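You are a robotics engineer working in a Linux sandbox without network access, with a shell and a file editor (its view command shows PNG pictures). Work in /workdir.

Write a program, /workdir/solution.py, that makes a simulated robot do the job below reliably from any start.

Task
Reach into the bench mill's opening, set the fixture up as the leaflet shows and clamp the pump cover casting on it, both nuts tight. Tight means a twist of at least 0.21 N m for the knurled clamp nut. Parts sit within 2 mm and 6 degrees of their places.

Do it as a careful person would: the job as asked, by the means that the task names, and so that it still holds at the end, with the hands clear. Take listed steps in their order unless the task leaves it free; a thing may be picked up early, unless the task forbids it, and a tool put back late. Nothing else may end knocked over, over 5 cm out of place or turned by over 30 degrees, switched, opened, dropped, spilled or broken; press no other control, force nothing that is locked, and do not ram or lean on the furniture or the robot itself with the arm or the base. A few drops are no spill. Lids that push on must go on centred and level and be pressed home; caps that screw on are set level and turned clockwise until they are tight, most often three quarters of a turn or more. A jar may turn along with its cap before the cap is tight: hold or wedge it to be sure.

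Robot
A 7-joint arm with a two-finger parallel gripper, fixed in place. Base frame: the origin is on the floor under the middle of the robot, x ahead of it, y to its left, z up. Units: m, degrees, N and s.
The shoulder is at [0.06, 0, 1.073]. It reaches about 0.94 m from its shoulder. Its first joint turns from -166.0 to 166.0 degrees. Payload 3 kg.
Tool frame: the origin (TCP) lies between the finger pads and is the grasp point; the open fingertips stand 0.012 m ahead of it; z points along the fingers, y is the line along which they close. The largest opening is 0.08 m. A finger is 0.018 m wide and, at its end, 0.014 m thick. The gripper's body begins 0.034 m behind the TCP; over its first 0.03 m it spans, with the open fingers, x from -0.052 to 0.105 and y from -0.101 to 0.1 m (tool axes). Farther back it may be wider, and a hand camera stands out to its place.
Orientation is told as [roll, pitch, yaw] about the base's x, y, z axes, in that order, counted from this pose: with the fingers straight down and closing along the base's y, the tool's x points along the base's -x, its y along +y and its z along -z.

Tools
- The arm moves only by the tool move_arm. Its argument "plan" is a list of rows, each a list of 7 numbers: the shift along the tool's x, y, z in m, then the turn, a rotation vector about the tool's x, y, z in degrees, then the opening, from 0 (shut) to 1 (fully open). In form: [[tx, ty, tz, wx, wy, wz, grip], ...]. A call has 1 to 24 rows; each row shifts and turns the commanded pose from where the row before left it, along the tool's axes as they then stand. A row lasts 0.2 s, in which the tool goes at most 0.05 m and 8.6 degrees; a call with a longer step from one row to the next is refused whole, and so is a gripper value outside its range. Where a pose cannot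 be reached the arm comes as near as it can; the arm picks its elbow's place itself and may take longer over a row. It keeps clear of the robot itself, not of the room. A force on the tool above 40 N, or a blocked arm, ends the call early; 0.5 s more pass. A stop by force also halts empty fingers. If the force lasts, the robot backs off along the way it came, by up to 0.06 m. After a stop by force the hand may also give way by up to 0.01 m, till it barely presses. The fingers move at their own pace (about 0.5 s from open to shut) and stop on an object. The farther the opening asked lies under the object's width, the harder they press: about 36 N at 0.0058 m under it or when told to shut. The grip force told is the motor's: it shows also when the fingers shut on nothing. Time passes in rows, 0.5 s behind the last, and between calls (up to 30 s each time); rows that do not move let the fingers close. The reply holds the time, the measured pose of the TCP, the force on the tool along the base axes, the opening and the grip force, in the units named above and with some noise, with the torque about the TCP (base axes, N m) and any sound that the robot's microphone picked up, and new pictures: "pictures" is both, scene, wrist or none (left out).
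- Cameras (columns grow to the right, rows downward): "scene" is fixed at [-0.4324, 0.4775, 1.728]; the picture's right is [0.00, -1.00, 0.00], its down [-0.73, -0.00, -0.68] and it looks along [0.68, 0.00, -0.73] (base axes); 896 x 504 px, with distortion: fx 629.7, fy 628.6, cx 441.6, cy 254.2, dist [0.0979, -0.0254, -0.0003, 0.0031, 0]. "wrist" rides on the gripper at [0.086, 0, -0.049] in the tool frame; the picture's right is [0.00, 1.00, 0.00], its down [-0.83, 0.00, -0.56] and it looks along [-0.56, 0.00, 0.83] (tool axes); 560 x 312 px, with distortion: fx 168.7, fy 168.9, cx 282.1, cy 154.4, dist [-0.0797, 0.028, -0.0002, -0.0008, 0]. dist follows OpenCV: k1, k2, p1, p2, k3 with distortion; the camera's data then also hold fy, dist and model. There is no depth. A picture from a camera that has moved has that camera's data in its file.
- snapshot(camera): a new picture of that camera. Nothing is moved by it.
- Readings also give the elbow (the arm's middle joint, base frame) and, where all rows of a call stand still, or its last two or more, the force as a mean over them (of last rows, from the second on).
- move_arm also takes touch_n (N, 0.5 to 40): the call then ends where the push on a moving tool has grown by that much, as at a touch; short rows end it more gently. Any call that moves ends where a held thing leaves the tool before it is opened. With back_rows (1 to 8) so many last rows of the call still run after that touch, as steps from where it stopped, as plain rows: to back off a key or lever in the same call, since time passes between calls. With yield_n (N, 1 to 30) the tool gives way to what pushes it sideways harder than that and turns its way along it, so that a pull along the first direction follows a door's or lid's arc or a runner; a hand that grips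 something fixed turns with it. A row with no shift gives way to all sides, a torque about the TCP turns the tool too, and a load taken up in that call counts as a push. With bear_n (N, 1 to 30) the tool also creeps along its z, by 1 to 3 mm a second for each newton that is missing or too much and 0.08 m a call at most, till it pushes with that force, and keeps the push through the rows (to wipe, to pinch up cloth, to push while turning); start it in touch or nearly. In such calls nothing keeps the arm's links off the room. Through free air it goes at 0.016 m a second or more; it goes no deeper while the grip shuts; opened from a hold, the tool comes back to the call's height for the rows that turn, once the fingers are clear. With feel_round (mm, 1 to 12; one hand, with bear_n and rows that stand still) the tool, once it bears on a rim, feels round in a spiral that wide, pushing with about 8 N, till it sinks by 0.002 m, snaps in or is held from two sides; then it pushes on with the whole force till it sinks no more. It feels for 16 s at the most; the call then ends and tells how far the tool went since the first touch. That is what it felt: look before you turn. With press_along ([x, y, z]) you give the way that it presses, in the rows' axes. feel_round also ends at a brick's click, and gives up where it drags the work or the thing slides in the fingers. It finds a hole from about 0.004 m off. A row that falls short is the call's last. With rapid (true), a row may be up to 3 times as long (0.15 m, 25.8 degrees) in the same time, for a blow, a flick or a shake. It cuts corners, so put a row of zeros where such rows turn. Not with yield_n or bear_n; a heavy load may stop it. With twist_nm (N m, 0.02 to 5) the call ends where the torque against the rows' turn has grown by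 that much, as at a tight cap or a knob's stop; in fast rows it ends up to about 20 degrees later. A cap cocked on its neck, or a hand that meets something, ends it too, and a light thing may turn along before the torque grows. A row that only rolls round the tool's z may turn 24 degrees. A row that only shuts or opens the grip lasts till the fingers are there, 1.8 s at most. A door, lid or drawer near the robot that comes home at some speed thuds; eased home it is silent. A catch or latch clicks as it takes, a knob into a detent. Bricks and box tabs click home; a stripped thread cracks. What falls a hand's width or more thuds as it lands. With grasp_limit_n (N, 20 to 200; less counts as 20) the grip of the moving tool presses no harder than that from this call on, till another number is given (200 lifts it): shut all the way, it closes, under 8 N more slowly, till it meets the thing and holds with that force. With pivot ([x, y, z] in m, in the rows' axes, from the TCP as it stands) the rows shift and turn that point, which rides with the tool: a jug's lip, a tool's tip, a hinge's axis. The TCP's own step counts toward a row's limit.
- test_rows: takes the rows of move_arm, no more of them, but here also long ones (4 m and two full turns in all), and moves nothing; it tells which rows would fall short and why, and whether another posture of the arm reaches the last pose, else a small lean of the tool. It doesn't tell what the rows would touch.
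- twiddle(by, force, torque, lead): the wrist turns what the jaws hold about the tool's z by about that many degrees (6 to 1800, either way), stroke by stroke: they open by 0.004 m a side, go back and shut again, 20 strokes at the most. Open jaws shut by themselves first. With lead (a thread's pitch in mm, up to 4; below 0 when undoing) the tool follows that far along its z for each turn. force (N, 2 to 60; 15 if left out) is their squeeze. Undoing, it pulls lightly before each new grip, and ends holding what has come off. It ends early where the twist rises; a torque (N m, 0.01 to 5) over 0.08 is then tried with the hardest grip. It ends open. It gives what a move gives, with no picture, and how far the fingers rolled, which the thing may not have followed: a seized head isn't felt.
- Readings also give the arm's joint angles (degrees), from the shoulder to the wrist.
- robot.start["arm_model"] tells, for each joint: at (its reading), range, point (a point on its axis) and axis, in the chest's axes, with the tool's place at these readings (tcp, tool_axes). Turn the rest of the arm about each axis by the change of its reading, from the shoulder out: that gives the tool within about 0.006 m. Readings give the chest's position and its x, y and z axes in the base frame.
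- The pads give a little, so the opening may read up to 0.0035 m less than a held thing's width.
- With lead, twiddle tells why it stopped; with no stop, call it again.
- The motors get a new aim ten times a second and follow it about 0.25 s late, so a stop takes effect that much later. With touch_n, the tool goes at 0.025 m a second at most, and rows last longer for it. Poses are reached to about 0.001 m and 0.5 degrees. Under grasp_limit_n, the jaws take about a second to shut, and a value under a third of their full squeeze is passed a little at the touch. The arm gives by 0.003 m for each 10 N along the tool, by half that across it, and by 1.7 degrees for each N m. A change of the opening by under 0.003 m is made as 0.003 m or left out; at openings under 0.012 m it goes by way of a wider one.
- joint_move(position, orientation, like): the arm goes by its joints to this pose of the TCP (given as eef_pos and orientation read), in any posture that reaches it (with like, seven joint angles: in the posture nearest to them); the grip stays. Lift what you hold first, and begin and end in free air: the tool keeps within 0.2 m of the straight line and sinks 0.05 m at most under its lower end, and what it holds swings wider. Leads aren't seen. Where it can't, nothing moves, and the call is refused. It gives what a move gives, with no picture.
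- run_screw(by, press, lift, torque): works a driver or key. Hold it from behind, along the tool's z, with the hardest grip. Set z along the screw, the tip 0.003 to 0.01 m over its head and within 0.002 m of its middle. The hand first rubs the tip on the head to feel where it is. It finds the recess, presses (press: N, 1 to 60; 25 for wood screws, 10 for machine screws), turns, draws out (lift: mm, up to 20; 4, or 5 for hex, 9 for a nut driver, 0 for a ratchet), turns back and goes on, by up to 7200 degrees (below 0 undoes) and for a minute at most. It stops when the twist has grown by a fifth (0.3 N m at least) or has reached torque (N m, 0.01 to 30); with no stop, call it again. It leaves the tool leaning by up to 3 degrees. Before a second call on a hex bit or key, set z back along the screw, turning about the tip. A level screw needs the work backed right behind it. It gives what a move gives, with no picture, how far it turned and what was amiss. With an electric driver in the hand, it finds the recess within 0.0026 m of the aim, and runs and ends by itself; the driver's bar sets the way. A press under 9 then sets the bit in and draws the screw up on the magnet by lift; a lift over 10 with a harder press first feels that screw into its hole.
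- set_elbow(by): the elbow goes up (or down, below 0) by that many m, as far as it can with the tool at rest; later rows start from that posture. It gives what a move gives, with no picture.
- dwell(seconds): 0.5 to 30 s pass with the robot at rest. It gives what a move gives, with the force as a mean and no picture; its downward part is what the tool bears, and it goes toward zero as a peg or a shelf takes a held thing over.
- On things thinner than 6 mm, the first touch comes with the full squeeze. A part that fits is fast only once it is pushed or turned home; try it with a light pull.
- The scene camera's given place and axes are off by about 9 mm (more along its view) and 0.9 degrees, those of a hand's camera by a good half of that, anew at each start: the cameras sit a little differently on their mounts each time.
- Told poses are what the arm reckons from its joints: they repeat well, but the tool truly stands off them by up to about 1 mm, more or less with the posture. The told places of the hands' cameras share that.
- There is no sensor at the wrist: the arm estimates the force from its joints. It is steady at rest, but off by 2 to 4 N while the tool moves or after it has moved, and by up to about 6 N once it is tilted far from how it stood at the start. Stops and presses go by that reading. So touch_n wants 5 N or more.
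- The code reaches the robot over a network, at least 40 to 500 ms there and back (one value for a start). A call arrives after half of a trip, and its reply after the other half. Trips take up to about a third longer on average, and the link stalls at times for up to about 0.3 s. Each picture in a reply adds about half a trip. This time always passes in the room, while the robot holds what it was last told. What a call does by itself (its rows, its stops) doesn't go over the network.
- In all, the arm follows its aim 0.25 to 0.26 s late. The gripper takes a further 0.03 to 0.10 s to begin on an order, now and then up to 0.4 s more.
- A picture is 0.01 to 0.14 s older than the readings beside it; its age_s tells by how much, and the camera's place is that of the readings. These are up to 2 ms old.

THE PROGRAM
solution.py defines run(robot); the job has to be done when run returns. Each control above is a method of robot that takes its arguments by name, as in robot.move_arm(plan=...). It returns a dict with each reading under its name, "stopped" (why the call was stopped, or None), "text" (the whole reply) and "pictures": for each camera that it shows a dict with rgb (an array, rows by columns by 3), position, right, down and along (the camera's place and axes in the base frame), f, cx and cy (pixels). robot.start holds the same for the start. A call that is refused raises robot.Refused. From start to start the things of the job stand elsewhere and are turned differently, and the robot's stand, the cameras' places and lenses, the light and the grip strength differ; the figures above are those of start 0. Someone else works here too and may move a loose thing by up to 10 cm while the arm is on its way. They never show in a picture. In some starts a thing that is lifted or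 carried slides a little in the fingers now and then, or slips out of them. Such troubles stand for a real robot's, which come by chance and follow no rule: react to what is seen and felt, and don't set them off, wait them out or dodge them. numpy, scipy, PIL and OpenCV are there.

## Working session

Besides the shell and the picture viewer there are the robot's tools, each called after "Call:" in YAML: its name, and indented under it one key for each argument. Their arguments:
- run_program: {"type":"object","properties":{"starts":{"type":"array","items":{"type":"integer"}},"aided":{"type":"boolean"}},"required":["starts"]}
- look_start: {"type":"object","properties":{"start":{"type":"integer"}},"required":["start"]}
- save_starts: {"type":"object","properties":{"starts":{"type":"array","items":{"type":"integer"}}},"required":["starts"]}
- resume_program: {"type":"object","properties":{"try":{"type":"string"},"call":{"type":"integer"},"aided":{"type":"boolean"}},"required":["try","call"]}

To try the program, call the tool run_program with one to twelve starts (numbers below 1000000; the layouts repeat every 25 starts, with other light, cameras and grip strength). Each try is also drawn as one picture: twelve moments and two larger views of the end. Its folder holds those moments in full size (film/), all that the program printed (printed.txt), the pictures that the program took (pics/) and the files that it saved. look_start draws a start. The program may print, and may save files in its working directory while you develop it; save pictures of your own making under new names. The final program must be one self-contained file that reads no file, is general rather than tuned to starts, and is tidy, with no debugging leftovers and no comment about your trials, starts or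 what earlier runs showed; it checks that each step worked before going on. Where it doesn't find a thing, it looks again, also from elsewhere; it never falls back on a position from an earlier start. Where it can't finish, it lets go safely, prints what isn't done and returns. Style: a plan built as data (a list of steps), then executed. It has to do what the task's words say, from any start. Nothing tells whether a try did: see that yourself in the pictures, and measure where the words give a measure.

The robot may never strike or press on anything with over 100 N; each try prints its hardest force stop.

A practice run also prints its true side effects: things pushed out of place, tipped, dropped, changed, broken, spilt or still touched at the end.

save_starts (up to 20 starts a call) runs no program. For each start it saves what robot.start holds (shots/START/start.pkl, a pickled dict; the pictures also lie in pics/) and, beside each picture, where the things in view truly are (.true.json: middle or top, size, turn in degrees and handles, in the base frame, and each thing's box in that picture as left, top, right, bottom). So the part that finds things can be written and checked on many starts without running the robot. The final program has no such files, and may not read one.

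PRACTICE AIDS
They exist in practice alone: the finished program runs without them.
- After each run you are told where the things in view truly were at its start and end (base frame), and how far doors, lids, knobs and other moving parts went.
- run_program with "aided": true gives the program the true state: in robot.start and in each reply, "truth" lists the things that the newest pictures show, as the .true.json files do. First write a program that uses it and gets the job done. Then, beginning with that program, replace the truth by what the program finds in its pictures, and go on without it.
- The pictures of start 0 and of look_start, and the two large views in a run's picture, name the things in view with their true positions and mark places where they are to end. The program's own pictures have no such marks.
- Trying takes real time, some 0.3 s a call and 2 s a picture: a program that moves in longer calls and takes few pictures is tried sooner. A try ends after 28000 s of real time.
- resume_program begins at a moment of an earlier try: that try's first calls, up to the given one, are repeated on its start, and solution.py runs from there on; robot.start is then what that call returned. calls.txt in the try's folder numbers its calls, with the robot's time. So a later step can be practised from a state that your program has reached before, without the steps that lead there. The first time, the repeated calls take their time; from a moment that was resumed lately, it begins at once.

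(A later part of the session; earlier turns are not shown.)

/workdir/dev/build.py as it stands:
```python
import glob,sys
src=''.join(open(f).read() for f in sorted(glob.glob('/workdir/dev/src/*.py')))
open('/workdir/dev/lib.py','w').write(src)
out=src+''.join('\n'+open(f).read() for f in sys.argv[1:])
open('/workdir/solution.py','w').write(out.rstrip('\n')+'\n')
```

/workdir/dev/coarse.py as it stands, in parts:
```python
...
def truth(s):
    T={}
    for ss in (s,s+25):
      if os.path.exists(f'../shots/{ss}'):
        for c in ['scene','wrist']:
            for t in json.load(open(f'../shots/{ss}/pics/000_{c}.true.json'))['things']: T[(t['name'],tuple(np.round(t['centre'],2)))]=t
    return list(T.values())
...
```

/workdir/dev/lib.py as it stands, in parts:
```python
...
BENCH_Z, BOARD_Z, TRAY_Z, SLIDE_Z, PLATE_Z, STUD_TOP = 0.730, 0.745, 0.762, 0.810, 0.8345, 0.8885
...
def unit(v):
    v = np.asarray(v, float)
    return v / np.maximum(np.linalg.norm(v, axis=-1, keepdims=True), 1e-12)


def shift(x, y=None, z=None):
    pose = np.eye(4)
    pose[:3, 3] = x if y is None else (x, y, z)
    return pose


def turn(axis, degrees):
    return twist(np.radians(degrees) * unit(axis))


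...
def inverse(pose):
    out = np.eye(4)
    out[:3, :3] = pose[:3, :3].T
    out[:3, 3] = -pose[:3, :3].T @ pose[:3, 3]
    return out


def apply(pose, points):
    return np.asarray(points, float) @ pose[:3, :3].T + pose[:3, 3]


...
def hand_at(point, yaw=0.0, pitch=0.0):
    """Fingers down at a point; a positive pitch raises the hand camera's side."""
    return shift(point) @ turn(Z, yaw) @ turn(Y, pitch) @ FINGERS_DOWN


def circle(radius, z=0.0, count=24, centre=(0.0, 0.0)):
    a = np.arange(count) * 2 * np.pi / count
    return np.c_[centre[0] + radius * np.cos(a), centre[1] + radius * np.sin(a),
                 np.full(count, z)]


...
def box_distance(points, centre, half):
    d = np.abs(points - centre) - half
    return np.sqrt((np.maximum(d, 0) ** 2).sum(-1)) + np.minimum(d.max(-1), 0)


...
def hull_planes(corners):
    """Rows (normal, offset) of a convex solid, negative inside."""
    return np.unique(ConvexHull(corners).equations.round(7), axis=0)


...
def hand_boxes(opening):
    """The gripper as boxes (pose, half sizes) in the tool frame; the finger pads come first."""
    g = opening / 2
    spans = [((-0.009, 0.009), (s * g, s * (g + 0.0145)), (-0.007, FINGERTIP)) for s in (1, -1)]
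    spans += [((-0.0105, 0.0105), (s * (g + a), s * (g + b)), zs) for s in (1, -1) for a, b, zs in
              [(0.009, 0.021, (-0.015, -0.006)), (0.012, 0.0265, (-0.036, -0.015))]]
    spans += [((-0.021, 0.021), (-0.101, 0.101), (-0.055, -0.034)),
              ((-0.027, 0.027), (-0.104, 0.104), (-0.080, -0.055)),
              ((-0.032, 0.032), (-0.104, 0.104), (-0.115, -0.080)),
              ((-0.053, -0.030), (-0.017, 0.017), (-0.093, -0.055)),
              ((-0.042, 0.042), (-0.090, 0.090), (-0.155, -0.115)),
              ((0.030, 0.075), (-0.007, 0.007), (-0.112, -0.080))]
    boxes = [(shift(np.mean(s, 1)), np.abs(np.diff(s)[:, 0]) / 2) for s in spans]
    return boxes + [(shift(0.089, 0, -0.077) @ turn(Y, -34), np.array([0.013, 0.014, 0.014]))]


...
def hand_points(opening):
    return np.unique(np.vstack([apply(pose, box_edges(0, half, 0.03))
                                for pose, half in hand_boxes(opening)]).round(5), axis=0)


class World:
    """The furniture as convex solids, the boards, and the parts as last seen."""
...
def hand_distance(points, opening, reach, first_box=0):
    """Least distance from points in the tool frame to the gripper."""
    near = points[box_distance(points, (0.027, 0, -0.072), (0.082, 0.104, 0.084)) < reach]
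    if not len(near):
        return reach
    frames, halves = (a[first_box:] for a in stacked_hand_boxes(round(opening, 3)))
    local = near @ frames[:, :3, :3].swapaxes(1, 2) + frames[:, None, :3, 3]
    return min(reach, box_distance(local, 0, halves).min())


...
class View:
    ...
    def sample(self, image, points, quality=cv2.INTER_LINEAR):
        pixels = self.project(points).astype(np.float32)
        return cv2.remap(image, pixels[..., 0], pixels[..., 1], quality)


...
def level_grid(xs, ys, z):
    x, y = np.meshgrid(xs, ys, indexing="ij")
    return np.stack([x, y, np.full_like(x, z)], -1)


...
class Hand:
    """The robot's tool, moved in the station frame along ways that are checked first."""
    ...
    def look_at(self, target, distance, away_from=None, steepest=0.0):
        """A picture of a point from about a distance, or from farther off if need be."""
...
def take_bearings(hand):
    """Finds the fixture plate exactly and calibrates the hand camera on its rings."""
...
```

Call:
run_program:
  starts: [0]
  aided: true

```text
start 0: the program ran to its end; ended at 175 s after 115 calls; force stops 3, the hardest at 40 N; side effects: none; picture: runs/008_start0/film.png
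truly, at the start (base frame, m): brass rest pad middle [0.107, 0.66, 0.742], turned -11.0 degrees; brass rest pad middle [0.051, 0.618, 0.742], turned 167.0 degrees; brass rest pad middle [0.224, 0.355, 0.742], turned -21.0 degrees; locating pin middle [0.158, 0.402, 0.75], turned 79.0 degrees; heel post middle [0.159, 0.695, 0.75], turned -97.0 degrees; strap clamp middle [0.552, 0.058, 0.751], turned 130.0 degrees; thick washer middle [0.122, 0.532, 0.755], turned 45.0 degrees; locating pin middle [0.27, 0.352, 0.75], turned 142.0 degrees; heel post middle [0.247, 0.317, 0.75], turned -55.0 degrees; strap clamp middle [0.605, 0.143, 0.751], turned 159.0 degrees; thick washer middle [0.165, 0.49, 0.755], turned 45.0 degrees; pump cover casting middle [0.753, 0.193, 0.745], turned -135.0 degrees; knurled clamp nut middle [0.609, -0.054, 0.739], turned 100.0 degrees; knurled clamp nut middle [0.474, 0.121, 0.739], turned 160.0 degrees
truly, at the end (base frame, m): brass rest pad middle [0.107, 0.66, 0.742], turned -11.0 degrees; brass rest pad middle [0.051, 0.618, 0.742], turned 167.0 degrees; brass rest pad middle [0.224, 0.355, 0.742], turned -21.0 degrees; locating pin middle [0.158, 0.402, 0.75], turned 79.0 degrees; heel post middle [0.159, 0.695, 0.75], turned -97.0 degrees; strap clamp middle [0.561, 0.046, 0.751], turned 130.0 degrees; thick washer middle [0.122, 0.532, 0.755], turned 45.0 degrees; locating pin middle [0.27, 0.352, 0.75], turned 142.0 degrees; heel post middle [0.247, 0.317, 0.75], turned -55.0 degrees; strap clamp middle [0.605, 0.143, 0.751], turned 159.0 degrees; thick washer middle [0.165, 0.49, 0.755], turned 45.0 degrees; pump cover casting middle [0.753, 0.194, 0.745], turned -135.0 degrees; knurled clamp nut middle [0.609, -0.054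, 0.739], turned 100.0 degrees; knurled clamp nut middle [0.474, 0.121, 0.739], turned 160.0 degrees; aluminium billet middle [0.833, 0.338, 0.742], turned -50.0 degrees; aluminium billet middle [0.897, 0.288, 0.745], turned -43.0 degrees
base [0.4842717  0.40039451 0.        ] [-0.00170825 -0.00384624  0.00350783] [-0.30773076  0.19235183 -0.36738164] 14.0
cam45 [2.000e-04 5.599e-01 7.632e-01] [ 1.3 -3.7  0.8] [ 0.15  0.08 -0.14] True model low 0.7394
cam60 [3.000e-04 5.599e-01 7.905e-01] [ 0.8 -3.5 -0.4] [-0.01  0.18 -0.17] True model low 0.738
box45 [-0.      0.5604  0.7456] [ 0.6 -4.1  0.1] [ 0.23  0.06 -0.14] True model low 0.7307
box65 [-0.0029  0.5583  0.7586] [ 1.6 -4.3 -0.5] [ 0.13  0.19 -0.13] True model low 0.7339
box85 no free way for the arm
stopped post
stopped nut
clamp (array([-0.8, -0.7, -0.2]), array([ 0.1, -0.2,  0.3]))
clamp 0.0238
refused it found no way there; nothing moved
refused it found no way there; nothing moved
[44. 44. 44. 44. 44. 44. 44. 44. 44. 44. 44. 44. 44. 44. 44. 44. 44. 44.
 44.] [0.018 0.018 0.018 0.018 0.018 0.018 0.018 0.018 0.018 0.018 0.018 0.018
 0.018 0.018 0.018 0.018 0.018 0.018 0.018]
casting (array([-0.4, -0.6, -0.3]), array([-0.1, -0. ,  0. ]))
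casting 0.0418
refused it found no way there; nothing moved
refused it found no way there; nothing moved
refused it found no way there; nothing moved
```

```bash
cd /workdir/runs/008_start0; grep -n -i "stop" calls.txt | cut -c1-260 | head -20; python -c "
import pickle
L=pickle.load(open('log.pkl','rb'))
for i,(t,v,p,o) in enumerate(L): print(i,t,v['rgb'].shape,o)"; ls film
```

```text
0 post0 (312, 560, 3) 0.0504
1 nut0 (312, 560, 3) 0.0504
2 clampv0 (312, 560, 3) 0.0497
3 clampv1 (312, 560, 3) 0.05
4 clamp0 (312, 560, 3) 0.0504
5 clamp1 (312, 560, 3) 0.0238
6 clamp2 (312, 560, 3) 0.0238
7 clamp (504, 896, 3) 0.0238
8 castingv0 (312, 560, 3) 0.0497
9 castingv1 (312, 560, 3) 0.0497
10 casting0 (312, 560, 3) 0.0497
11 casting1 (312, 560, 3) 0.0418
12 casting2 (312, 560, 3) 0.0418
13 casting (504, 896, 3) 0.0418
14 casting (504, 896, 3) 0.0418
00_0s.png
01_17s.png
02_30s.png
03_50s.png
04_63s.png
05_84s.png
06_95s.png
07_112s.png
08_126s.png
09_149s.png
10_156s.png
11_175s.png
```

```bash
cd /workdir/runs/008_start0; sed -n 36,52p calls.txt | cut -c1-200; python -c "
import pickle,cv2,numpy as np
L=pickle.load(open('log.pkl','rb'))
w=[cv2.resize(L[i][1]['rgb'][40:280,130:430],None,fx=2,fy=2,interpolation=cv2.INTER_CUBIC) for i in (2,3,8,9)]
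g=lambda a:(255*(a/255.)**0.6).astype(np.uint8)
cv2.imwrite('/workdir/v/a.png',g(np.vstack([np.hstack(w[:2]),np.hstack(w[2:])]))[...,::-1])
cv2.imwrite('/workdir/v/b.png',g(np.vstack([np.hstack([L[7][1]['rgb'][:,100:700],L[13][1]['rgb'][:,100:700]]),np.hstack([L[14][1]['rgb'][:,100:700]]*2)]))[...,::-1])
"
```

```text
36 64.7 s joint_move
37 67.9 s joint_move
38 69.8 s joint_move
39 70.8 s joint_move
40 71.1 s snapshot
41 72.5 s move_arm
42 73.6 s move_arm
43 74.7 s move_arm
44 77.2 s joint_move
45 78.4 s joint_move
46 78.6 s snapshot
47 80.1 s move_arm
48 81.2 s move_arm
49 82.1 s move_arm
50 83.6 s joint_move
51 85.7 s joint_move
52 87.1 s joint_move
```

View /workdir/v/a.png

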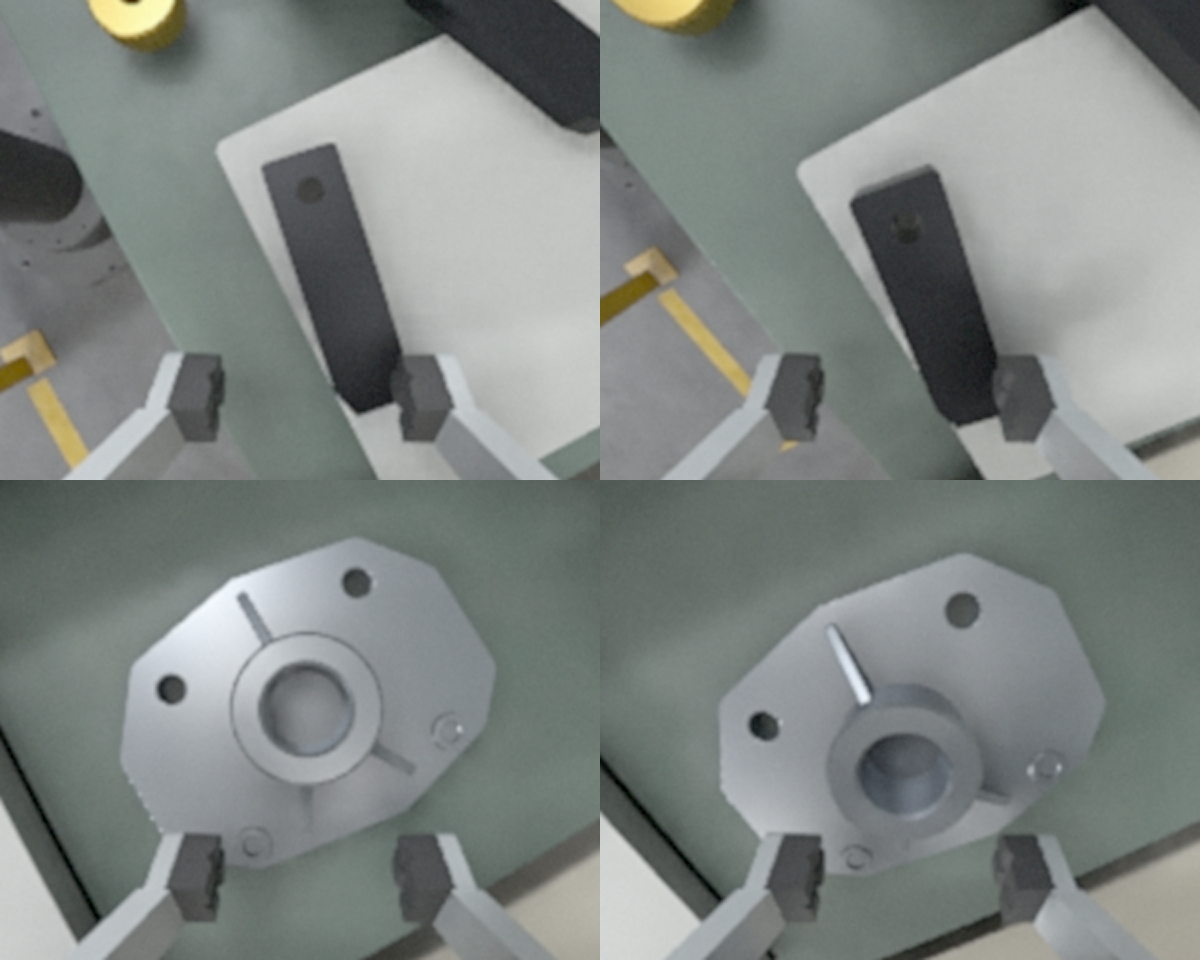

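View /workdir/v/b.png

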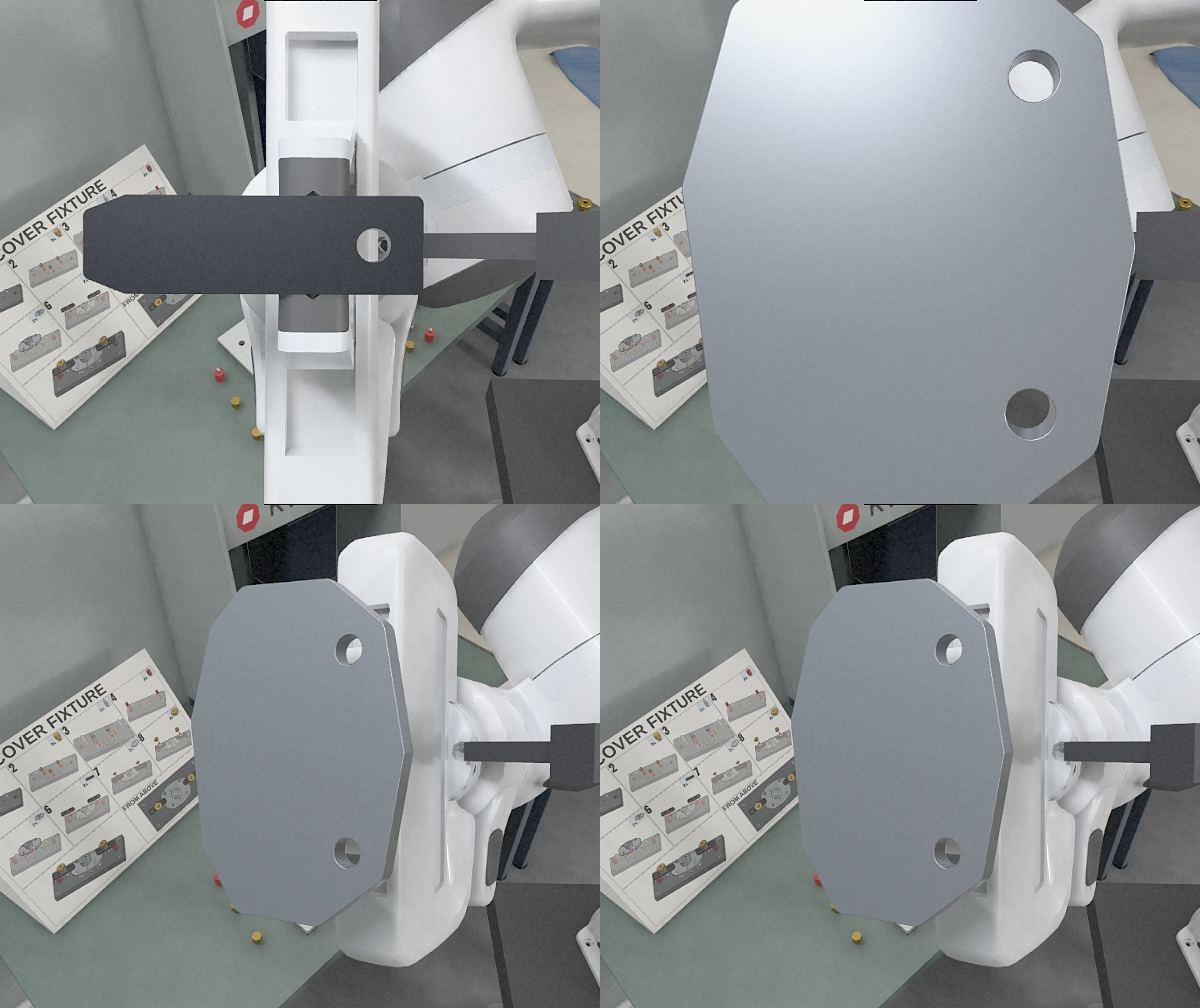

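```bash
cd /workdir; python -c "
import pickle,cv2,numpy as np
for r in ['004_start7','005_start4','006_start4']:
  L=pickle.load(open('runs/%s/log.pkl'%r,'rb'))
  print(r,type(L),len(L),[ (x[0] if isinstance(x,(tuple,list)) else (x.get('tag') if isinstance(x,dict) else x)) for x in L][:80])
"; ls runs/002_start1 runs/002_start1/pics runs/004_start7/pics | head -80
```

```text
004_start7 <class 'list'> 31 ['mill', 'mill', 'mill', 'plate', 'plate', 'plate', 'plate', 'plate', 'plate', 'plate', 'plate', 'plate', 'x', 'clamp', 'clamp', 'post', 'post', 'post', 'washer', 'washer', 'pad', 'leaflet', 'leaflet', 'x', 'x', 'nut', 'x', 'casting', 'casting', 'casting', 'x']
005_start4 <class 'list'> 20 ['plate', 'plate', 'plate', 'plate', 'wall', 'wall', 'hood', 'hood', 'hood', 'wall', 'wall', 'leaflet', 'leaflet', 'leaflet', 'leaflet', 'leaflet', 'hand', 'hand', 'hand', 'hand']
006_start4 <class 'list'> 29 ['shut', 'pad0', 'pad1', 'pad2', 'pad', 'pin0', 'pin1', 'pin2', 'pin', 'post0', 'post1', 'post2', 'washer0', 'washer1', 'washer2', 'washer', 'nut0', 'nut1', 'nut2', 'nut', 'clamp0', 'clamp1', 'clamp2', 'clamp', 'casting0', 'casting1', 'casting2', 'casting', 'casting']
runs/002_start1:
pics

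runs/002_start1/pics:
000_scene.json
000_scene.png
000_wrist.json
000_wrist.png

runs/004_start7/pics:
000_scene.json
000_scene.png
000_wrist.json
000_wrist.png
002_wrist.json
002_wrist.png
004_wrist.json
004_wrist.png
007_wrist.json
007_wrist.png
009_wrist.json
009_wrist.png
011_wrist.json
011_wrist.png
014_wrist.json
014_wrist.png
016_wrist.json
016_wrist.png
018_wrist.json
018_wrist.png
021_wrist.json
021_wrist.png
024_wrist.json
024_wrist.png
026_wrist.json
026_wrist.png
029_wrist.json
029_wrist.png
031_wrist.json
031_wrist.png
033_wrist.json
033_wrist.png
036_wrist.json
036_wrist.png
038_wrist.json
038_wrist.png
040_wrist.json
040_wrist.png
043_wrist.json
043_wrist.png
045_wrist.json
045_wrist.png
047_wrist.json
047_wrist.png
050_wrist.json
050_wrist.png
052_wrist.json
052_wrist.png
054_wrist.json
054_wrist.png
057_wrist.json
057_wrist.png
059_wrist.json
059_wrist.png
062_wrist.json
062_wrist.png
064_wrist.json
064_wrist.png
067_wrist.json
067_wrist.png
069_wrist.json
069_wrist.png
071_wrist.json
071_wrist.png
074_wrist.json
074_wrist.png
```

```bash
cd /workdir; python -c "
import pickle,cv2,numpy as np
def rgb(x):
    for e in x:
        if isinstance(e,dict):
            if 'rgb' in e: return np.asarray(e['rgb'])
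            if 'wrist' in e: return np.asarray(e['wrist']['rgb'])
            if 'pictures' in e: return np.asarray(e['pictures']['wrist']['rgb'])
A=pickle.load(open('runs/004_start7/log.pkl','rb'));B=pickle.load(open('runs/005_start4/log.pkl','rb'))
ims=[rgb(A[21]),rgb(A[22]),rgb(B[13]),rgb(B[14]),rgb(A[13]),rgb(A[14])]
ims=[cv2.resize(i,None,fx=1.3,fy=1.3,interpolation=cv2.INTER_CUBIC) for i in ims]
g=lambda a:(255*(a/255.)**0.7).astype(np.uint8)
cv2.imwrite('v/a.png',g(np.vstack([np.hstack(ims[i:i+2]) for i in (0,2,4)]))[...,::-1])
"
```

```text
Traceback (most recent call last):
  File "<string>", line 11, in <module>
    ims=[cv2.resize(i,None,fx=1.3,fy=1.3,interpolation=cv2.INTER_CUBIC) for i in ims]
         ~~~~~~~~~~^^^^^^^^^^^^^^^^^^^^^^^^^^^^^^^^^^^^^^^^^^^^^^^^^^^^
cv2.error: OpenCV(4.12.0) /io/opencv/modules/imgproc/src/resize.cpp:4208: error: (-215:Assertion failed) !ssize.empty() in function 'resize'
```

```bash
cd /workdir; python -c "
import pickle,cv2,numpy as np
def find(x):
    if isinstance(x,np.ndarray) and x.ndim==3: return x
    if isinstance(x,dict): x=list(x.values())
    if isinstance(x,(list,tuple)):
        for e in x:
            r=find(e)
            if r is not None: return r
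A=pickle.load(open('runs/004_start7/log.pkl','rb'));B=pickle.load(open('runs/005_start4/log.pkl','rb'))
ims=[find(x) for x in (A[21],A[22],B[13],B[14],A[13],A[14])]
print([i.shape for i in ims])
ims=[cv2.resize(i,(728,406),interpolation=cv2.INTER_CUBIC) for i in ims]
g=lambda a:(255*(a/255.)**0.7).astype(np.uint8)
cv2.imwrite('v/a.png',g(np.vstack([np.hstack(ims[i:i+2]) for i in (0,2,4)]))[...,::-1])
"
```

```text
[(312, 560, 3), (312, 560, 3), (312, 560, 3), (312, 560, 3), (312, 560, 3), (312, 560, 3)]
```

View /workdir/v/a.png

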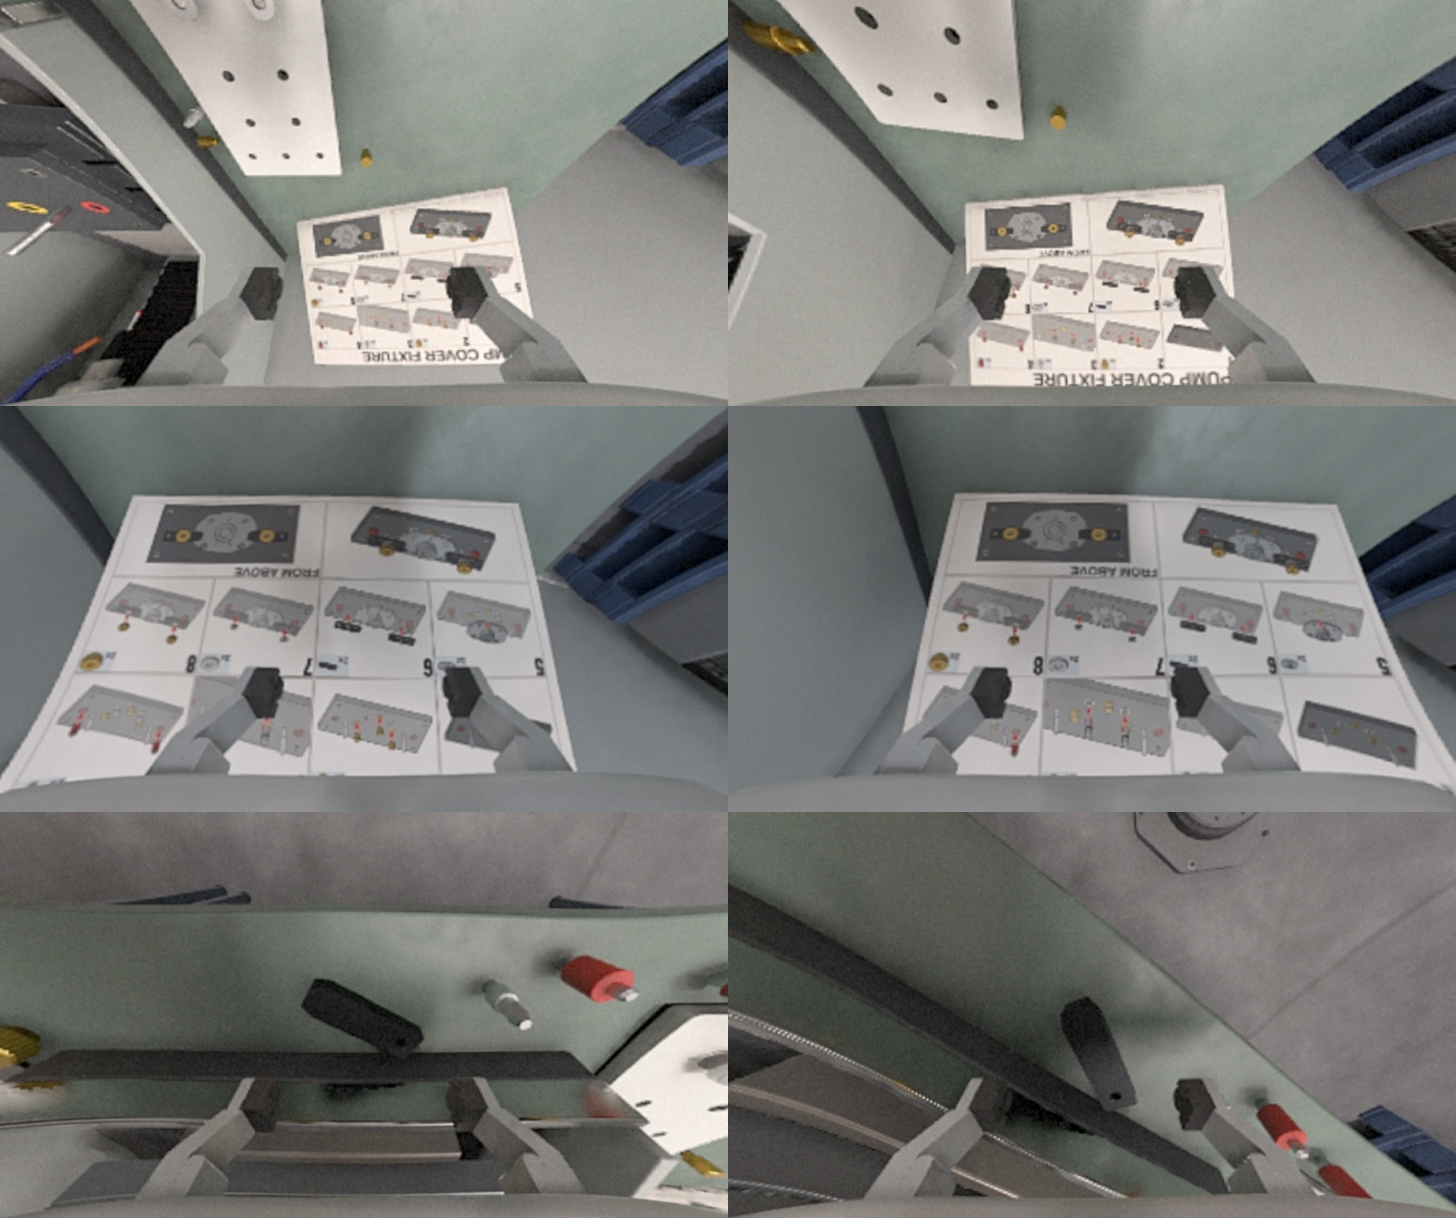

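```bash
cd /workdir/dev; cat > t_rect.py <<'EOF'
from lib import *
import pickle
class V(View):
    def __init__(s,d,hand=True):
        s.rgb=d['rgb'].astype(np.float32); s.focal=d['focal']; s.centre=d['centre']; s.dist=d['dist']; s._p=d['pose']; s.on_hand=hand; s.size=np.array(s.rgb.shape[1::-1]); s.cache={}
    @property
    def pose(s): return s._p
def rect(v,T,hx,hy,z,st=0.0002,grid=0.01):
    g=level_grid(np.arange(hx,-hx,-st),np.arange(hy,-hy,-st),z)
    im=v.sample(v.rgb,apply(T,g),cv2.INTER_CUBIC).clip(0,255)
    im=(255*(im/255)**0.6).astype(np.uint8)
    n=int(round(grid/st))
    im[int(round(hx/st))%n::n,int(round(hy/st))%n::n]=(255,0,0)
    for dx,dy in[(1,0),(0,1),(1,1)]: im[int(round(hx/st))%n+dx::n,int(round(hy/st))%n+dy::n]=(255,0,0)
    cv2.circle(im,(int(round(hy/st)),int(round(hx/st))),3,(0,255,0),-1)
    return im
if __name__=='__main__':
    L=pickle.load(open('../runs/008_start0/log.pkl','rb'))
    B=inverse(shift(0.4842717,0.40039451,0)@turn(Z,45))
    T=B@shift(0.753,0.1935,0.73)@turn(Z,-135)
    ims=[rect(V(L[i][1]),T,0.07,0.06,0.008) for i in (8,9)]
    cv2.imwrite('../v/a.png',np.hstack(ims)[...,::-1])
EOF
python t_rect.py
```

```text
(no output)
```

View /workdir/v/a.png

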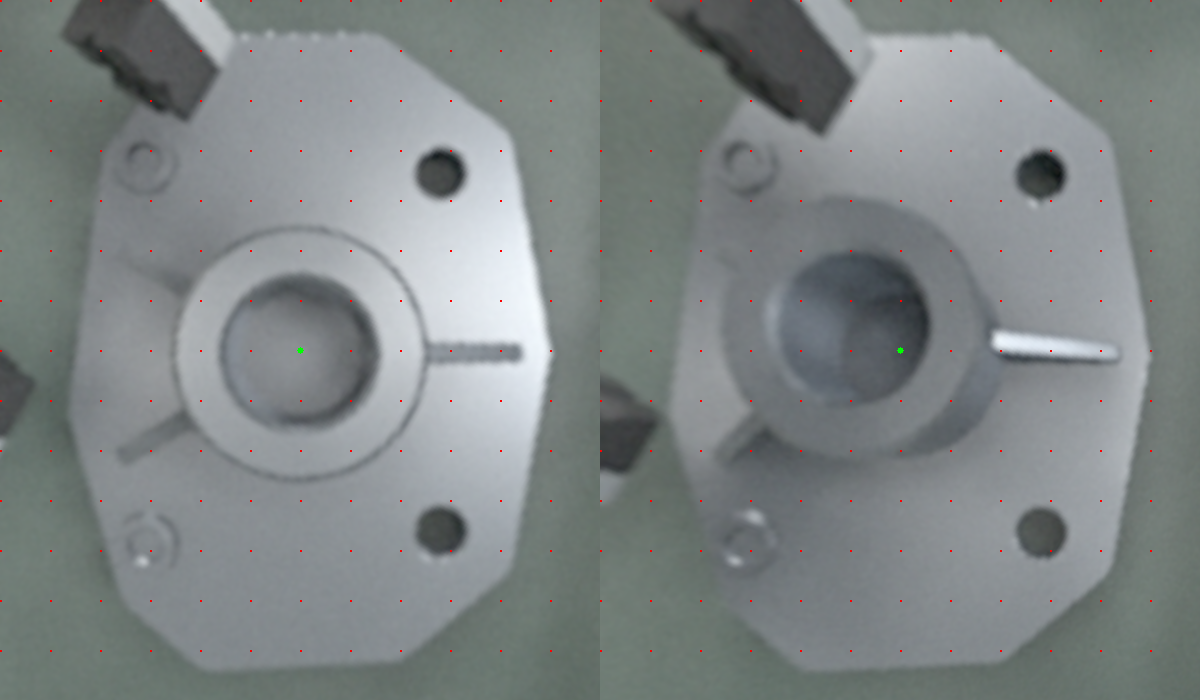

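```bash
cd /workdir/dev
python - <<'EOF'
from lay import *
st=pickle.load(open('stations.pkl','rb'))
P=[]
for s in range(25):
    o,yaw=st[s]; out=[]
    for t in truth(s):
        if t['name'].split()[-1] in('pad','pin','post','clamp','nut','casting'):
            p=Rz(-yaw)@(t['centre']-o); P.append((*p,t['name'].split()[-1]))
            if t['tilt']: out.append(f"{t['name'].split()[-1]}({p[0]:.2f},{p[1]:.2f},{p[2]:.3f}){t['tilt']}")
    print(s,' '.join(sorted(set(out))))
for k in ('pad','pin','post','clamp','nut','casting'):
    a=np.array([p[:3] for p in P if p[3]==k]); print(k,a.min(0).round(3),a.max(0).round(3))
EOF
```

```text
0 
1 clamp(-0.22,-0.35,0.742)42 nut(-0.14,-0.41,0.742)49
2 clamp(-0.23,-0.37,0.742)42 post(-0.16,0.44,0.739)90
3 pad(-0.17,0.26,0.747)4 pin(0.07,0.30,0.737)90
4 
5 pad(-0.16,0.40,0.746)5
6 pad(-0.05,0.38,0.747)4
7 pad(-0.01,0.22,0.738)90
8 clamp(-0.06,-0.42,0.744)11 nut(-0.24,-0.29,0.739)180
9 clamp(-0.07,-0.41,0.748)17 nut(-0.22,-0.35,0.743)61
10 
11 post(-0.21,0.35,0.755)6
12 pad(0.05,0.36,0.747)4
13 nut(-0.23,-0.29,0.742)24
14 clamp(-0.07,-0.42,0.744)11 nut(-0.14,-0.42,0.739)180
15 clamp(-0.19,-0.22,0.749)18 post(0.08,0.33,0.739)90
16 nut(-0.13,-0.43,0.739)180 pad(-0.03,0.40,0.747)4 pad(0.05,0.25,0.747)4
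17 
18 clamp(-0.05,-0.26,0.747)23 nut(-0.18,-0.40,0.744)60
19 nut(-0.08,-0.45,0.739)180 post(-0.13,0.43,0.739)90
20 pin(-0.24,0.39,0.737)90
21 post(0.09,0.29,0.739)90
22 clamp(-0.18,-0.23,0.751)4 post(-0.17,0.43,0.739)90
23 clamp(-0.09,-0.39,0.747)36 pin(-0.01,0.23,0.737)90
24 post(-0.04,0.24,0.755)5
pad [-0.238 -0.057  0.738] [0.168 0.503 0.747]
pin [-0.241  0.019  0.737] [0.071 0.506 0.75 ]
post [-0.237 -0.093  0.739] [0.132 0.508 0.755]
clamp [-0.259 -0.435  0.736] [0.122 0.036 0.751]
nut [-0.245 -0.45   0.739] [ 0.127 -0.047  0.754]
casting [ 0.015 -0.405  0.745] [ 0.099 -0.259  0.745]
```

```bash
cd /workdir/dev; python - <<'EOF'
import re
s=open('src/e_world.py').read()
s=s.replace("((-0.053, -0.030), (-0.017, 0.017), (-0.093, -0.055)),","((-0.053, -0.020), (-0.018, 0.018), (-0.093, -0.0435)),")
s=s.replace("""    return boxes + [(shift(0.089, 0, -0.077) @ turn(Y, -34), np.array([0.013, 0.014, 0.014]))]""",
"""    return boxes + [(shift(0.099, 0, -0.074) @ turn(Y, -34), np.array([0.0135, 0.016, 0.016]))]""")
s=s.replace("box_distance(points, (0.027, 0, -0.072), (0.082, 0.104, 0.084))","box_distance(points, (0.034, 0, -0.072), (0.088, 0.104, 0.084))")
open('src/e_world.py','w').write(s)
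EOF
cat > src/g_shapes.py <<'EOF'
# ---------------------------------------------------------------- the parts' shapes

def drum(*profile):
    """A convex solid of revolution through rings given as (radius, height) in mm."""
    return np.vstack([circle(radius / 1000, z / 1000, 32) for radius, z in profile])


def slab(outline, thickness):
    """A convex prism on an outline given in mm."""
    return np.array([(x, y, z) for x, y in outline for z in (0, thickness)]) / 1000


def edge_samples(corners, step):
    """Rows (point, direction, one face's normal, the other's) along a convex solid's edges."""
    hull, rows = ConvexHull(corners), []
    for face, others in enumerate(hull.neighbors):
        for k, other in enumerate(others):
            normals = hull.equations[[face, other], :3]
            if other > face and normals[0] @ normals[1] < 0.9999:
                a, b = corners[np.delete(hull.simplices[face], k)]
                count = int(np.linalg.norm(b - a) / step) + 1
                rows += [(a + (b - a) * (n + 0.5) / count, unit(b - a), *normals) for n in range(count)]
    return np.array(rows)


class Shape:
    """A part as convex lumps, with the rims of its holes and the stretches that may be gripped."""

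    def __init__(self, name, colour, lumps, grips, holes=(), round_part=True):
        self.name, self.colour, self.lumps, self.round = name, colour, lumps, round_part
        self.grips = np.array(grips) / 1000
        self.holes = np.reshape(holes, (-1, 4)) / 1000
        self.corners = np.vstack(lumps)
        self.height = self.corners[:, 2].max()
        self.middle = np.array([0, 0, self.height / 2])
        self.reach = np.linalg.norm(self.corners - self.middle, axis=1).max()
        self.planes = [hull_planes(lump) for lump in lumps]
        self.edges = np.vstack([edge_samples(lump, max(0.002, self.reach / 16)) for lump in lumps])
        cells = np.round(self.edges[:, 0] / 0.004)
        self.points = self.edges[np.unique(cells, axis=0, return_index=True)[1], 0]


PAD = Shape("brass rest pad", "brass", [drum((5, 0), (5, 10)), drum((8, 10), (8, 24))],
            grips=[(10, 24, 16)])
PIN = Shape("locating pin", "steel",
            [drum((5, 0), (5, 10)), drum((7, 10), (7, 22)), drum((4.7, 22), (4.7, 37), (3, 41))],
            grips=[(10, 22, 14), (22, 37, 9.4)])
POST = Shape("heel post", "red",
             [drum((5, 0), (5, 10)), drum((9, 10), (9, 32)), drum((3.7, 32), (3.7, 38), (2.5, 41))],
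             grips=[(10, 32, 18)])
NUT = Shape("knurled clamp nut", "brass", [drum((8.2, 0), (8.2, 9)), drum((15, 9), (15, 19))],
            grips=[(9, 19, 30)], holes=[(0, 0, 0, 4.3), (0, 0, 19, 4.3)])
WASHER = Shape("thick washer", "steel", [drum((11.5, 0), (11.5, 5))],
               grips=[(0, 5, 23)], holes=[(0, 0, 5, 4.6)])
CLAMP = Shape("strap clamp", "black",
              [slab([(-41, -12), (30.4, -12), (41, -9), (41, 9), (30.4, 12), (-41, 12)], 12)],
              grips=[(0, 12, 24)], holes=[(-29, 0, 0, 4.3), (-29, 0, 12, 4.3)], round_part=False)
CASTING = Shape("pump cover casting", "grey",
                [slab([(-16.3, -64), (-42.5, -44.2), (-50.6, 0), (-42.7, 44), (-20.8, 62.1), (19.4, 64),
                       (35.1, 50.4), (46.2, 12.7), (39.5, -39.1), (20, -64)], 8), drum((21, 8), (21, 30))],
                grips=[(15, 30, 42)], holes=[(-28, 36, 8, 5.4), (-28, -36, 8, 5.4), (0, 0, 30, 13)],
                round_part=False)


@dataclass(eq=False)
class Part:
    shape: Shape
    pose: np.ndarray
    fitted: bool = False

    @property
    def middle(self):
        return apply(self.pose, self.shape.middle)

    def points(self):
        return apply(self.pose, self.shape.points)


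EOF
cat > x_collect.py <<'EOF'
import pickle
SURVEY=[(-0.21,-0.1),(-0.17,-0.32),(0.04,-0.33),(-0.21,0.08),(-0.17,0.27),(0.03,0.29),(0.0,0.46),(-0.18,0.46)]
def run(robot):
    W=World(); h=Hand(robot,W); log=[]; T={}
    raw=robot.snapshot
    class R:
        def __getattr__(s,k): return getattr(robot,k)
        def snapshot(s,camera):
            r=raw(camera=camera); s.last=r
            for t in r.get('truth',[]): T[(t['name'],tuple(np.round(t['centre'],2)))]=t
            return r
    h.robot=R()
    def keep(tag,v,part=None):
        p=h.robot.last['pictures']['wrist']
        log.append(dict(tag=tag,pic={k:p[k] for k in p},opening=v.opening,truth=h.robot.last.get('truth'),part=part,joints=h.joints))
    views=take_bearings(h)
    for y in SURVEY:
        try: keep('survey',h.look_at((*y,BENCH_Z),0.24,None,10))
        except Trouble as e: print('survey',y,e)
    print('survey done',h.reply['time'])
    S={s.name:s for s in (PAD,PIN,POST,NUT,WASHER,CLAMP,CASTING)}
    TT=[]
    for t in T.values():
        if t['name'] in S and not any(u['name']==t['name'] and np.linalg.norm(np.subtract(u['centre'],t['centre']))<0.005 for u in TT): TT.append(t)
    print(len(TT),'parts')
    for t in TT:
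        s=S[t['name']]; W.parts.append(Part(s,h.rig.base@shift(t['centre'])@turn(Z,t['yaw']+(90 if s is CASTING else 0))@shift(-s.middle)))
    for p,t in sorted(zip(W.parts,TT),key=lambda a:-a[0].middle[1]):
        try:
            v=h.look_at(p.middle,0.13,None,15); keep('near',v,t)
            if p.shape is not WASHER: keep('near2',h.look_at(p.middle,0.13,p.middle-v.pose[:3,3],30),t)
        except Trouble as e: print(t['name'],p.middle,e)
    pickle.dump(dict(log=log,rig=(h.rig.told_mount,h.rig.base,h.rig.camera_error),truth=list(T.values()),start=robot.start),open('log.pkl','wb'))
EOF
python build.py x_collect.py; python -c "
from lib import *
for s in (PAD,PIN,POST,NUT,WASHER,CLAMP,CASTING): print(s.name,len(s.edges),len(s.points))
for p in (-45,-60,45,65): print(p,apply(hand_at((0,0,0),0,p),hand_points(0.0))[:,2].min())"
```

```text
brass rest pad 576 100
locating pin 960 136
heel post 960 157
knurled clamp nut 544 176
thick washer 224 48
strap clamp 190 116
pump cover casting 460 394
-45 -0.033976480836013595
-60 -0.063318266606878
45 -0.014849242404917497
65 -0.02965041832722201
```

Call:
run_program:
  starts: [101,102,103]
  aided: true

```text
start 101: the program ran to its end; ended at 141 s after 86 calls; force stops 0; side effects: none; picture: runs/009_start101/film.png
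truly, at the start (base frame, m): brass rest pad middle [0.236, 0.263, 0.742], turned 149.0 degrees; brass rest pad middle [0.28, 0.274, 0.742], turned -58.0 degrees; brass rest pad middle [0.136, 0.589, 0.742], turned 113.0 degrees; locating pin middle [0.096, 0.609, 0.75], turned -54.0 degrees; heel post middle [0.193, 0.638, 0.75], turned -51.0 degrees; strap clamp middle [0.474, 0.059, 0.736], turned 144.0 degrees; thick washer middle [0.109, 0.441, 0.755], turned 45.0 degrees; locating pin middle [0.29, 0.235, 0.75], turned 122.0 degrees; heel post middle [0.411, 0.124, 0.75], turned 76.0 degrees; strap clamp middle [0.581, -0.073, 0.742], turned 131.0 degrees; thick washer middle [0.152, 0.399, 0.755], turned 45.0 degrees; pump cover casting middle [0.741, 0.14, 0.745], turned 177.0 degrees; knurled clamp nut middle [0.675, -0.064, 0.742], turned -153.0 degrees; knurled clamp nut middle [0.627, 0.055, 0.754], turned 11.0 degrees; parts board middle [0.191, 0.48, 0.743], turned -45.0 degrees
truly, at the end (base frame, m): brass rest pad middle [0.236, 0.263, 0.742], turned 149.0 degrees; brass rest pad middle [0.28, 0.274, 0.742], turned -58.0 degrees; brass rest pad middle [0.136, 0.589, 0.742], turned 113.0 degrees; locating pin middle [0.096, 0.609, 0.75], turned -54.0 degrees; heel post middle [0.193, 0.638, 0.75], turned -51.0 degrees; strap clamp middle [0.474, 0.059, 0.736], turned 144.0 degrees; thick washer middle [0.109, 0.441, 0.755], turned 45.0 degrees; locating pin middle [0.29, 0.235, 0.75], turned 122.0 degrees; heel post middle [0.411, 0.124, 0.75], turned 76.0 degrees; strap clamp middle [0.581, -0.073, 0.742], turned 131.0 degrees; thick washer middle [0.152, 0.399, 0.755], turned 45.0 degrees; pump cover casting middle [0.741, 0.14, 0.745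], turned 177.0 degrees; knurled clamp nut middle [0.675, -0.064, 0.742], turned -153.0 degrees; knurled clamp nut middle [0.627, 0.055, 0.754], turned 11.0 degrees; parts board middle [0.624, 0.01, 0.737], turned -47.0 degrees; aluminium billet middle [0.897, 0.218, 0.745], turned -43.0 degrees
survey (-0.21, -0.1) no place to look from
survey (-0.17, -0.32) no place to look from
survey (0.04, -0.33) no place to look from
survey (-0.21, 0.08) no place to look from
survey (-0.17, 0.27) no place to look from
survey (0.03, 0.29) no place to look from
survey (0.0, 0.46) no place to look from
survey (-0.18, 0.46) no place to look from
survey done 16.3
14 parts

start 102: the program ran to its end; ended at 127 s after 92 calls; force stops 0; side effects: none; picture: runs/009_start102/film.png
truly, at the start (base frame, m): brass rest pad middle [0.094, 0.808, 0.742], turned 58.0 degrees; brass rest pad middle [0.173, 0.394, 0.742], turned 171.0 degrees; brass rest pad middle [0.203, 0.571, 0.742], turned 21.0 degrees; locating pin middle [0.031, 0.454, 0.75], turned -62.0 degrees; heel post middle [-0.042, 0.632, 0.739], turned 44.0 degrees; strap clamp middle [0.474, 0.007, 0.742], turned -166.0 degrees; thick washer middle [0.016, 0.568, 0.755], turned 45.0 degrees; locating pin middle [0.091, 0.417, 0.75], turned 61.0 degrees; heel post middle [0.041, 0.802, 0.75], turned -174.0 degrees; strap clamp middle [0.249, 0.243, 0.736], turned 121.0 degrees; thick washer middle [0.059, 0.525, 0.755], turned 45.0 degrees; pump cover casting middle [0.648, 0.282, 0.745], turned 32.0 degrees; knurled clamp nut middle [0.553, 0.137, 0.754], turned 73.0 degrees; knurled clamp nut middle [0.49, 0.189, 0.754], turned -35.0 degrees
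truly, at the end (base frame, m): brass rest pad middle [0.094, 0.808, 0.742], turned 58.0 degrees; brass rest pad middle [0.173, 0.394, 0.742], turned 171.0 degrees; brass rest pad middle [0.203, 0.571, 0.742], turned 21.0 degrees; locating pin middle [0.031, 0.454, 0.75], turned -62.0 degrees; heel post middle [-0.042, 0.632, 0.739], turned 44.0 degrees; strap clamp middle [0.474, 0.007, 0.742], turned -166.0 degrees; thick washer middle [0.016, 0.568, 0.755], turned 45.0 degrees; locating pin middle [0.091, 0.417, 0.75], turned 61.0 degrees; heel post middle [0.041, 0.802, 0.75], turned -174.0 degrees; strap clamp middle [0.249, 0.243, 0.736], turned 121.0 degrees; thick washer middle [0.059, 0.525, 0.755], turned 45.0 degrees; pump cover casting middle [0.648, 0.282, 0.745], turned 32.0 degrees; knurled clamp nut middle [0.553, 0.137, 0.754], turned 73.0 degrees; knurled clamp nut middle [0.49, 0.189, 0.754], turned -35.0 degrees; parts board middle [0.486, 0.123, 0.737], turned -54.0 degrees; aluminium billet middle [0.727, 0.373, 0.742], turned -50.0 degrees
survey (-0.21, -0.1) no place to look from
survey (-0.17, -0.32) no place to look from
survey (0.04, -0.33) no place to look from
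survey (-0.21, 0.08) no place to look from
survey (-0.17, 0.27) no place to look from
survey (0.03, 0.29) no place to look from
survey (0.0, 0.46) no place to look from
survey (-0.18, 0.46) no place to look from
survey done 12.4
14 parts

start 103: the program ran to its end; ended at 120 s after 93 calls; force stops 0; side effects: none; picture: runs/009_start103/film.png
truly, at the start (base frame, m): brass rest pad middle [0.247, 0.234, 0.742], turned 53.0 degrees; brass rest pad middle [0.294, 0.236, 0.742], turned -119.0 degrees; brass rest pad middle [0.256, 0.32, 0.747], turned 92.0 degrees; locating pin middle [0.393, 0.521, 0.737], turned -49.0 degrees; heel post middle [0.19, 0.529, 0.75], turned 159.0 degrees; strap clamp middle [0.539, -0.075, 0.736], turned -61.0 degrees; thick washer middle [0.176, 0.397, 0.755], turned 41.0 degrees; locating pin middle [0.139, 0.481, 0.75], turned -28.0 degrees; heel post middle [0.377, 0.196, 0.75], turned -157.0 degrees; strap clamp middle [0.683, 0.014, 0.751], turned 133.0 degrees; thick washer middle [0.215, 0.352, 0.755], turned 41.0 degrees; pump cover casting middle [0.832, 0.098, 0.745], turned -20.0 degrees; knurled clamp nut middle [0.477, 0.021, 0.739], turned -164.0 degrees; knurled clamp nut middle [0.663, -0.197, 0.739], turned -22.0 degrees
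truly, at the end (base frame, m): brass rest pad middle [0.247, 0.234, 0.742], turned 53.0 degrees; brass rest pad middle [0.294, 0.236, 0.742], turned -119.0 degrees; brass rest pad middle [0.256, 0.32, 0.747], turned 92.0 degrees; locating pin middle [0.393, 0.521, 0.737], turned -49.0 degrees; heel post middle [0.19, 0.529, 0.75], turned 159.0 degrees; strap clamp middle [0.539, -0.075, 0.736], turned -61.0 degrees; thick washer middle [0.176, 0.397, 0.755], turned 41.0 degrees; locating pin middle [0.139, 0.481, 0.75], turned -28.0 degrees; heel post middle [0.377, 0.196, 0.75], turned -157.0 degrees; strap clamp middle [0.683, 0.014, 0.751], turned 133.0 degrees; thick washer middle [0.215, 0.352, 0.755], turned 41.0 degrees; pump cover casting middle [0.832, 0.098, 0.745], turned -20.0 degrees; knurled clamp nut middle [0.544, -0.012, 0.739], turned -164.0 degrees; knurled clamp nut middle [0.663, -0.197, 0.739], turned -22.0 degrees; parts board middle [0.668, -0.071, 0.737], turned -44.0 degrees
survey (-0.21, -0.1) no place to look from
survey (-0.17, -0.32) no place to look from
survey (0.04, -0.33) no place to look from
survey (-0.21, 0.08) no place to look from
survey (-0.17, 0.27) no place to look from
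survey (0.03, 0.29) no place to look from
survey (0.0, 0.46) no place to look from
survey (-0.18, 0.46) no place to look from
survey done 12.1
14 parts
```

```bash
cd /workdir/dev; sed -i 's/(\*y,BENCH_Z),0.24/(*y,BOARD_Z+0.005),0.22/' x_collect.py; python build.py x_collect.py; rm -rf ../runs/009_*
```

```text
(no output)
```

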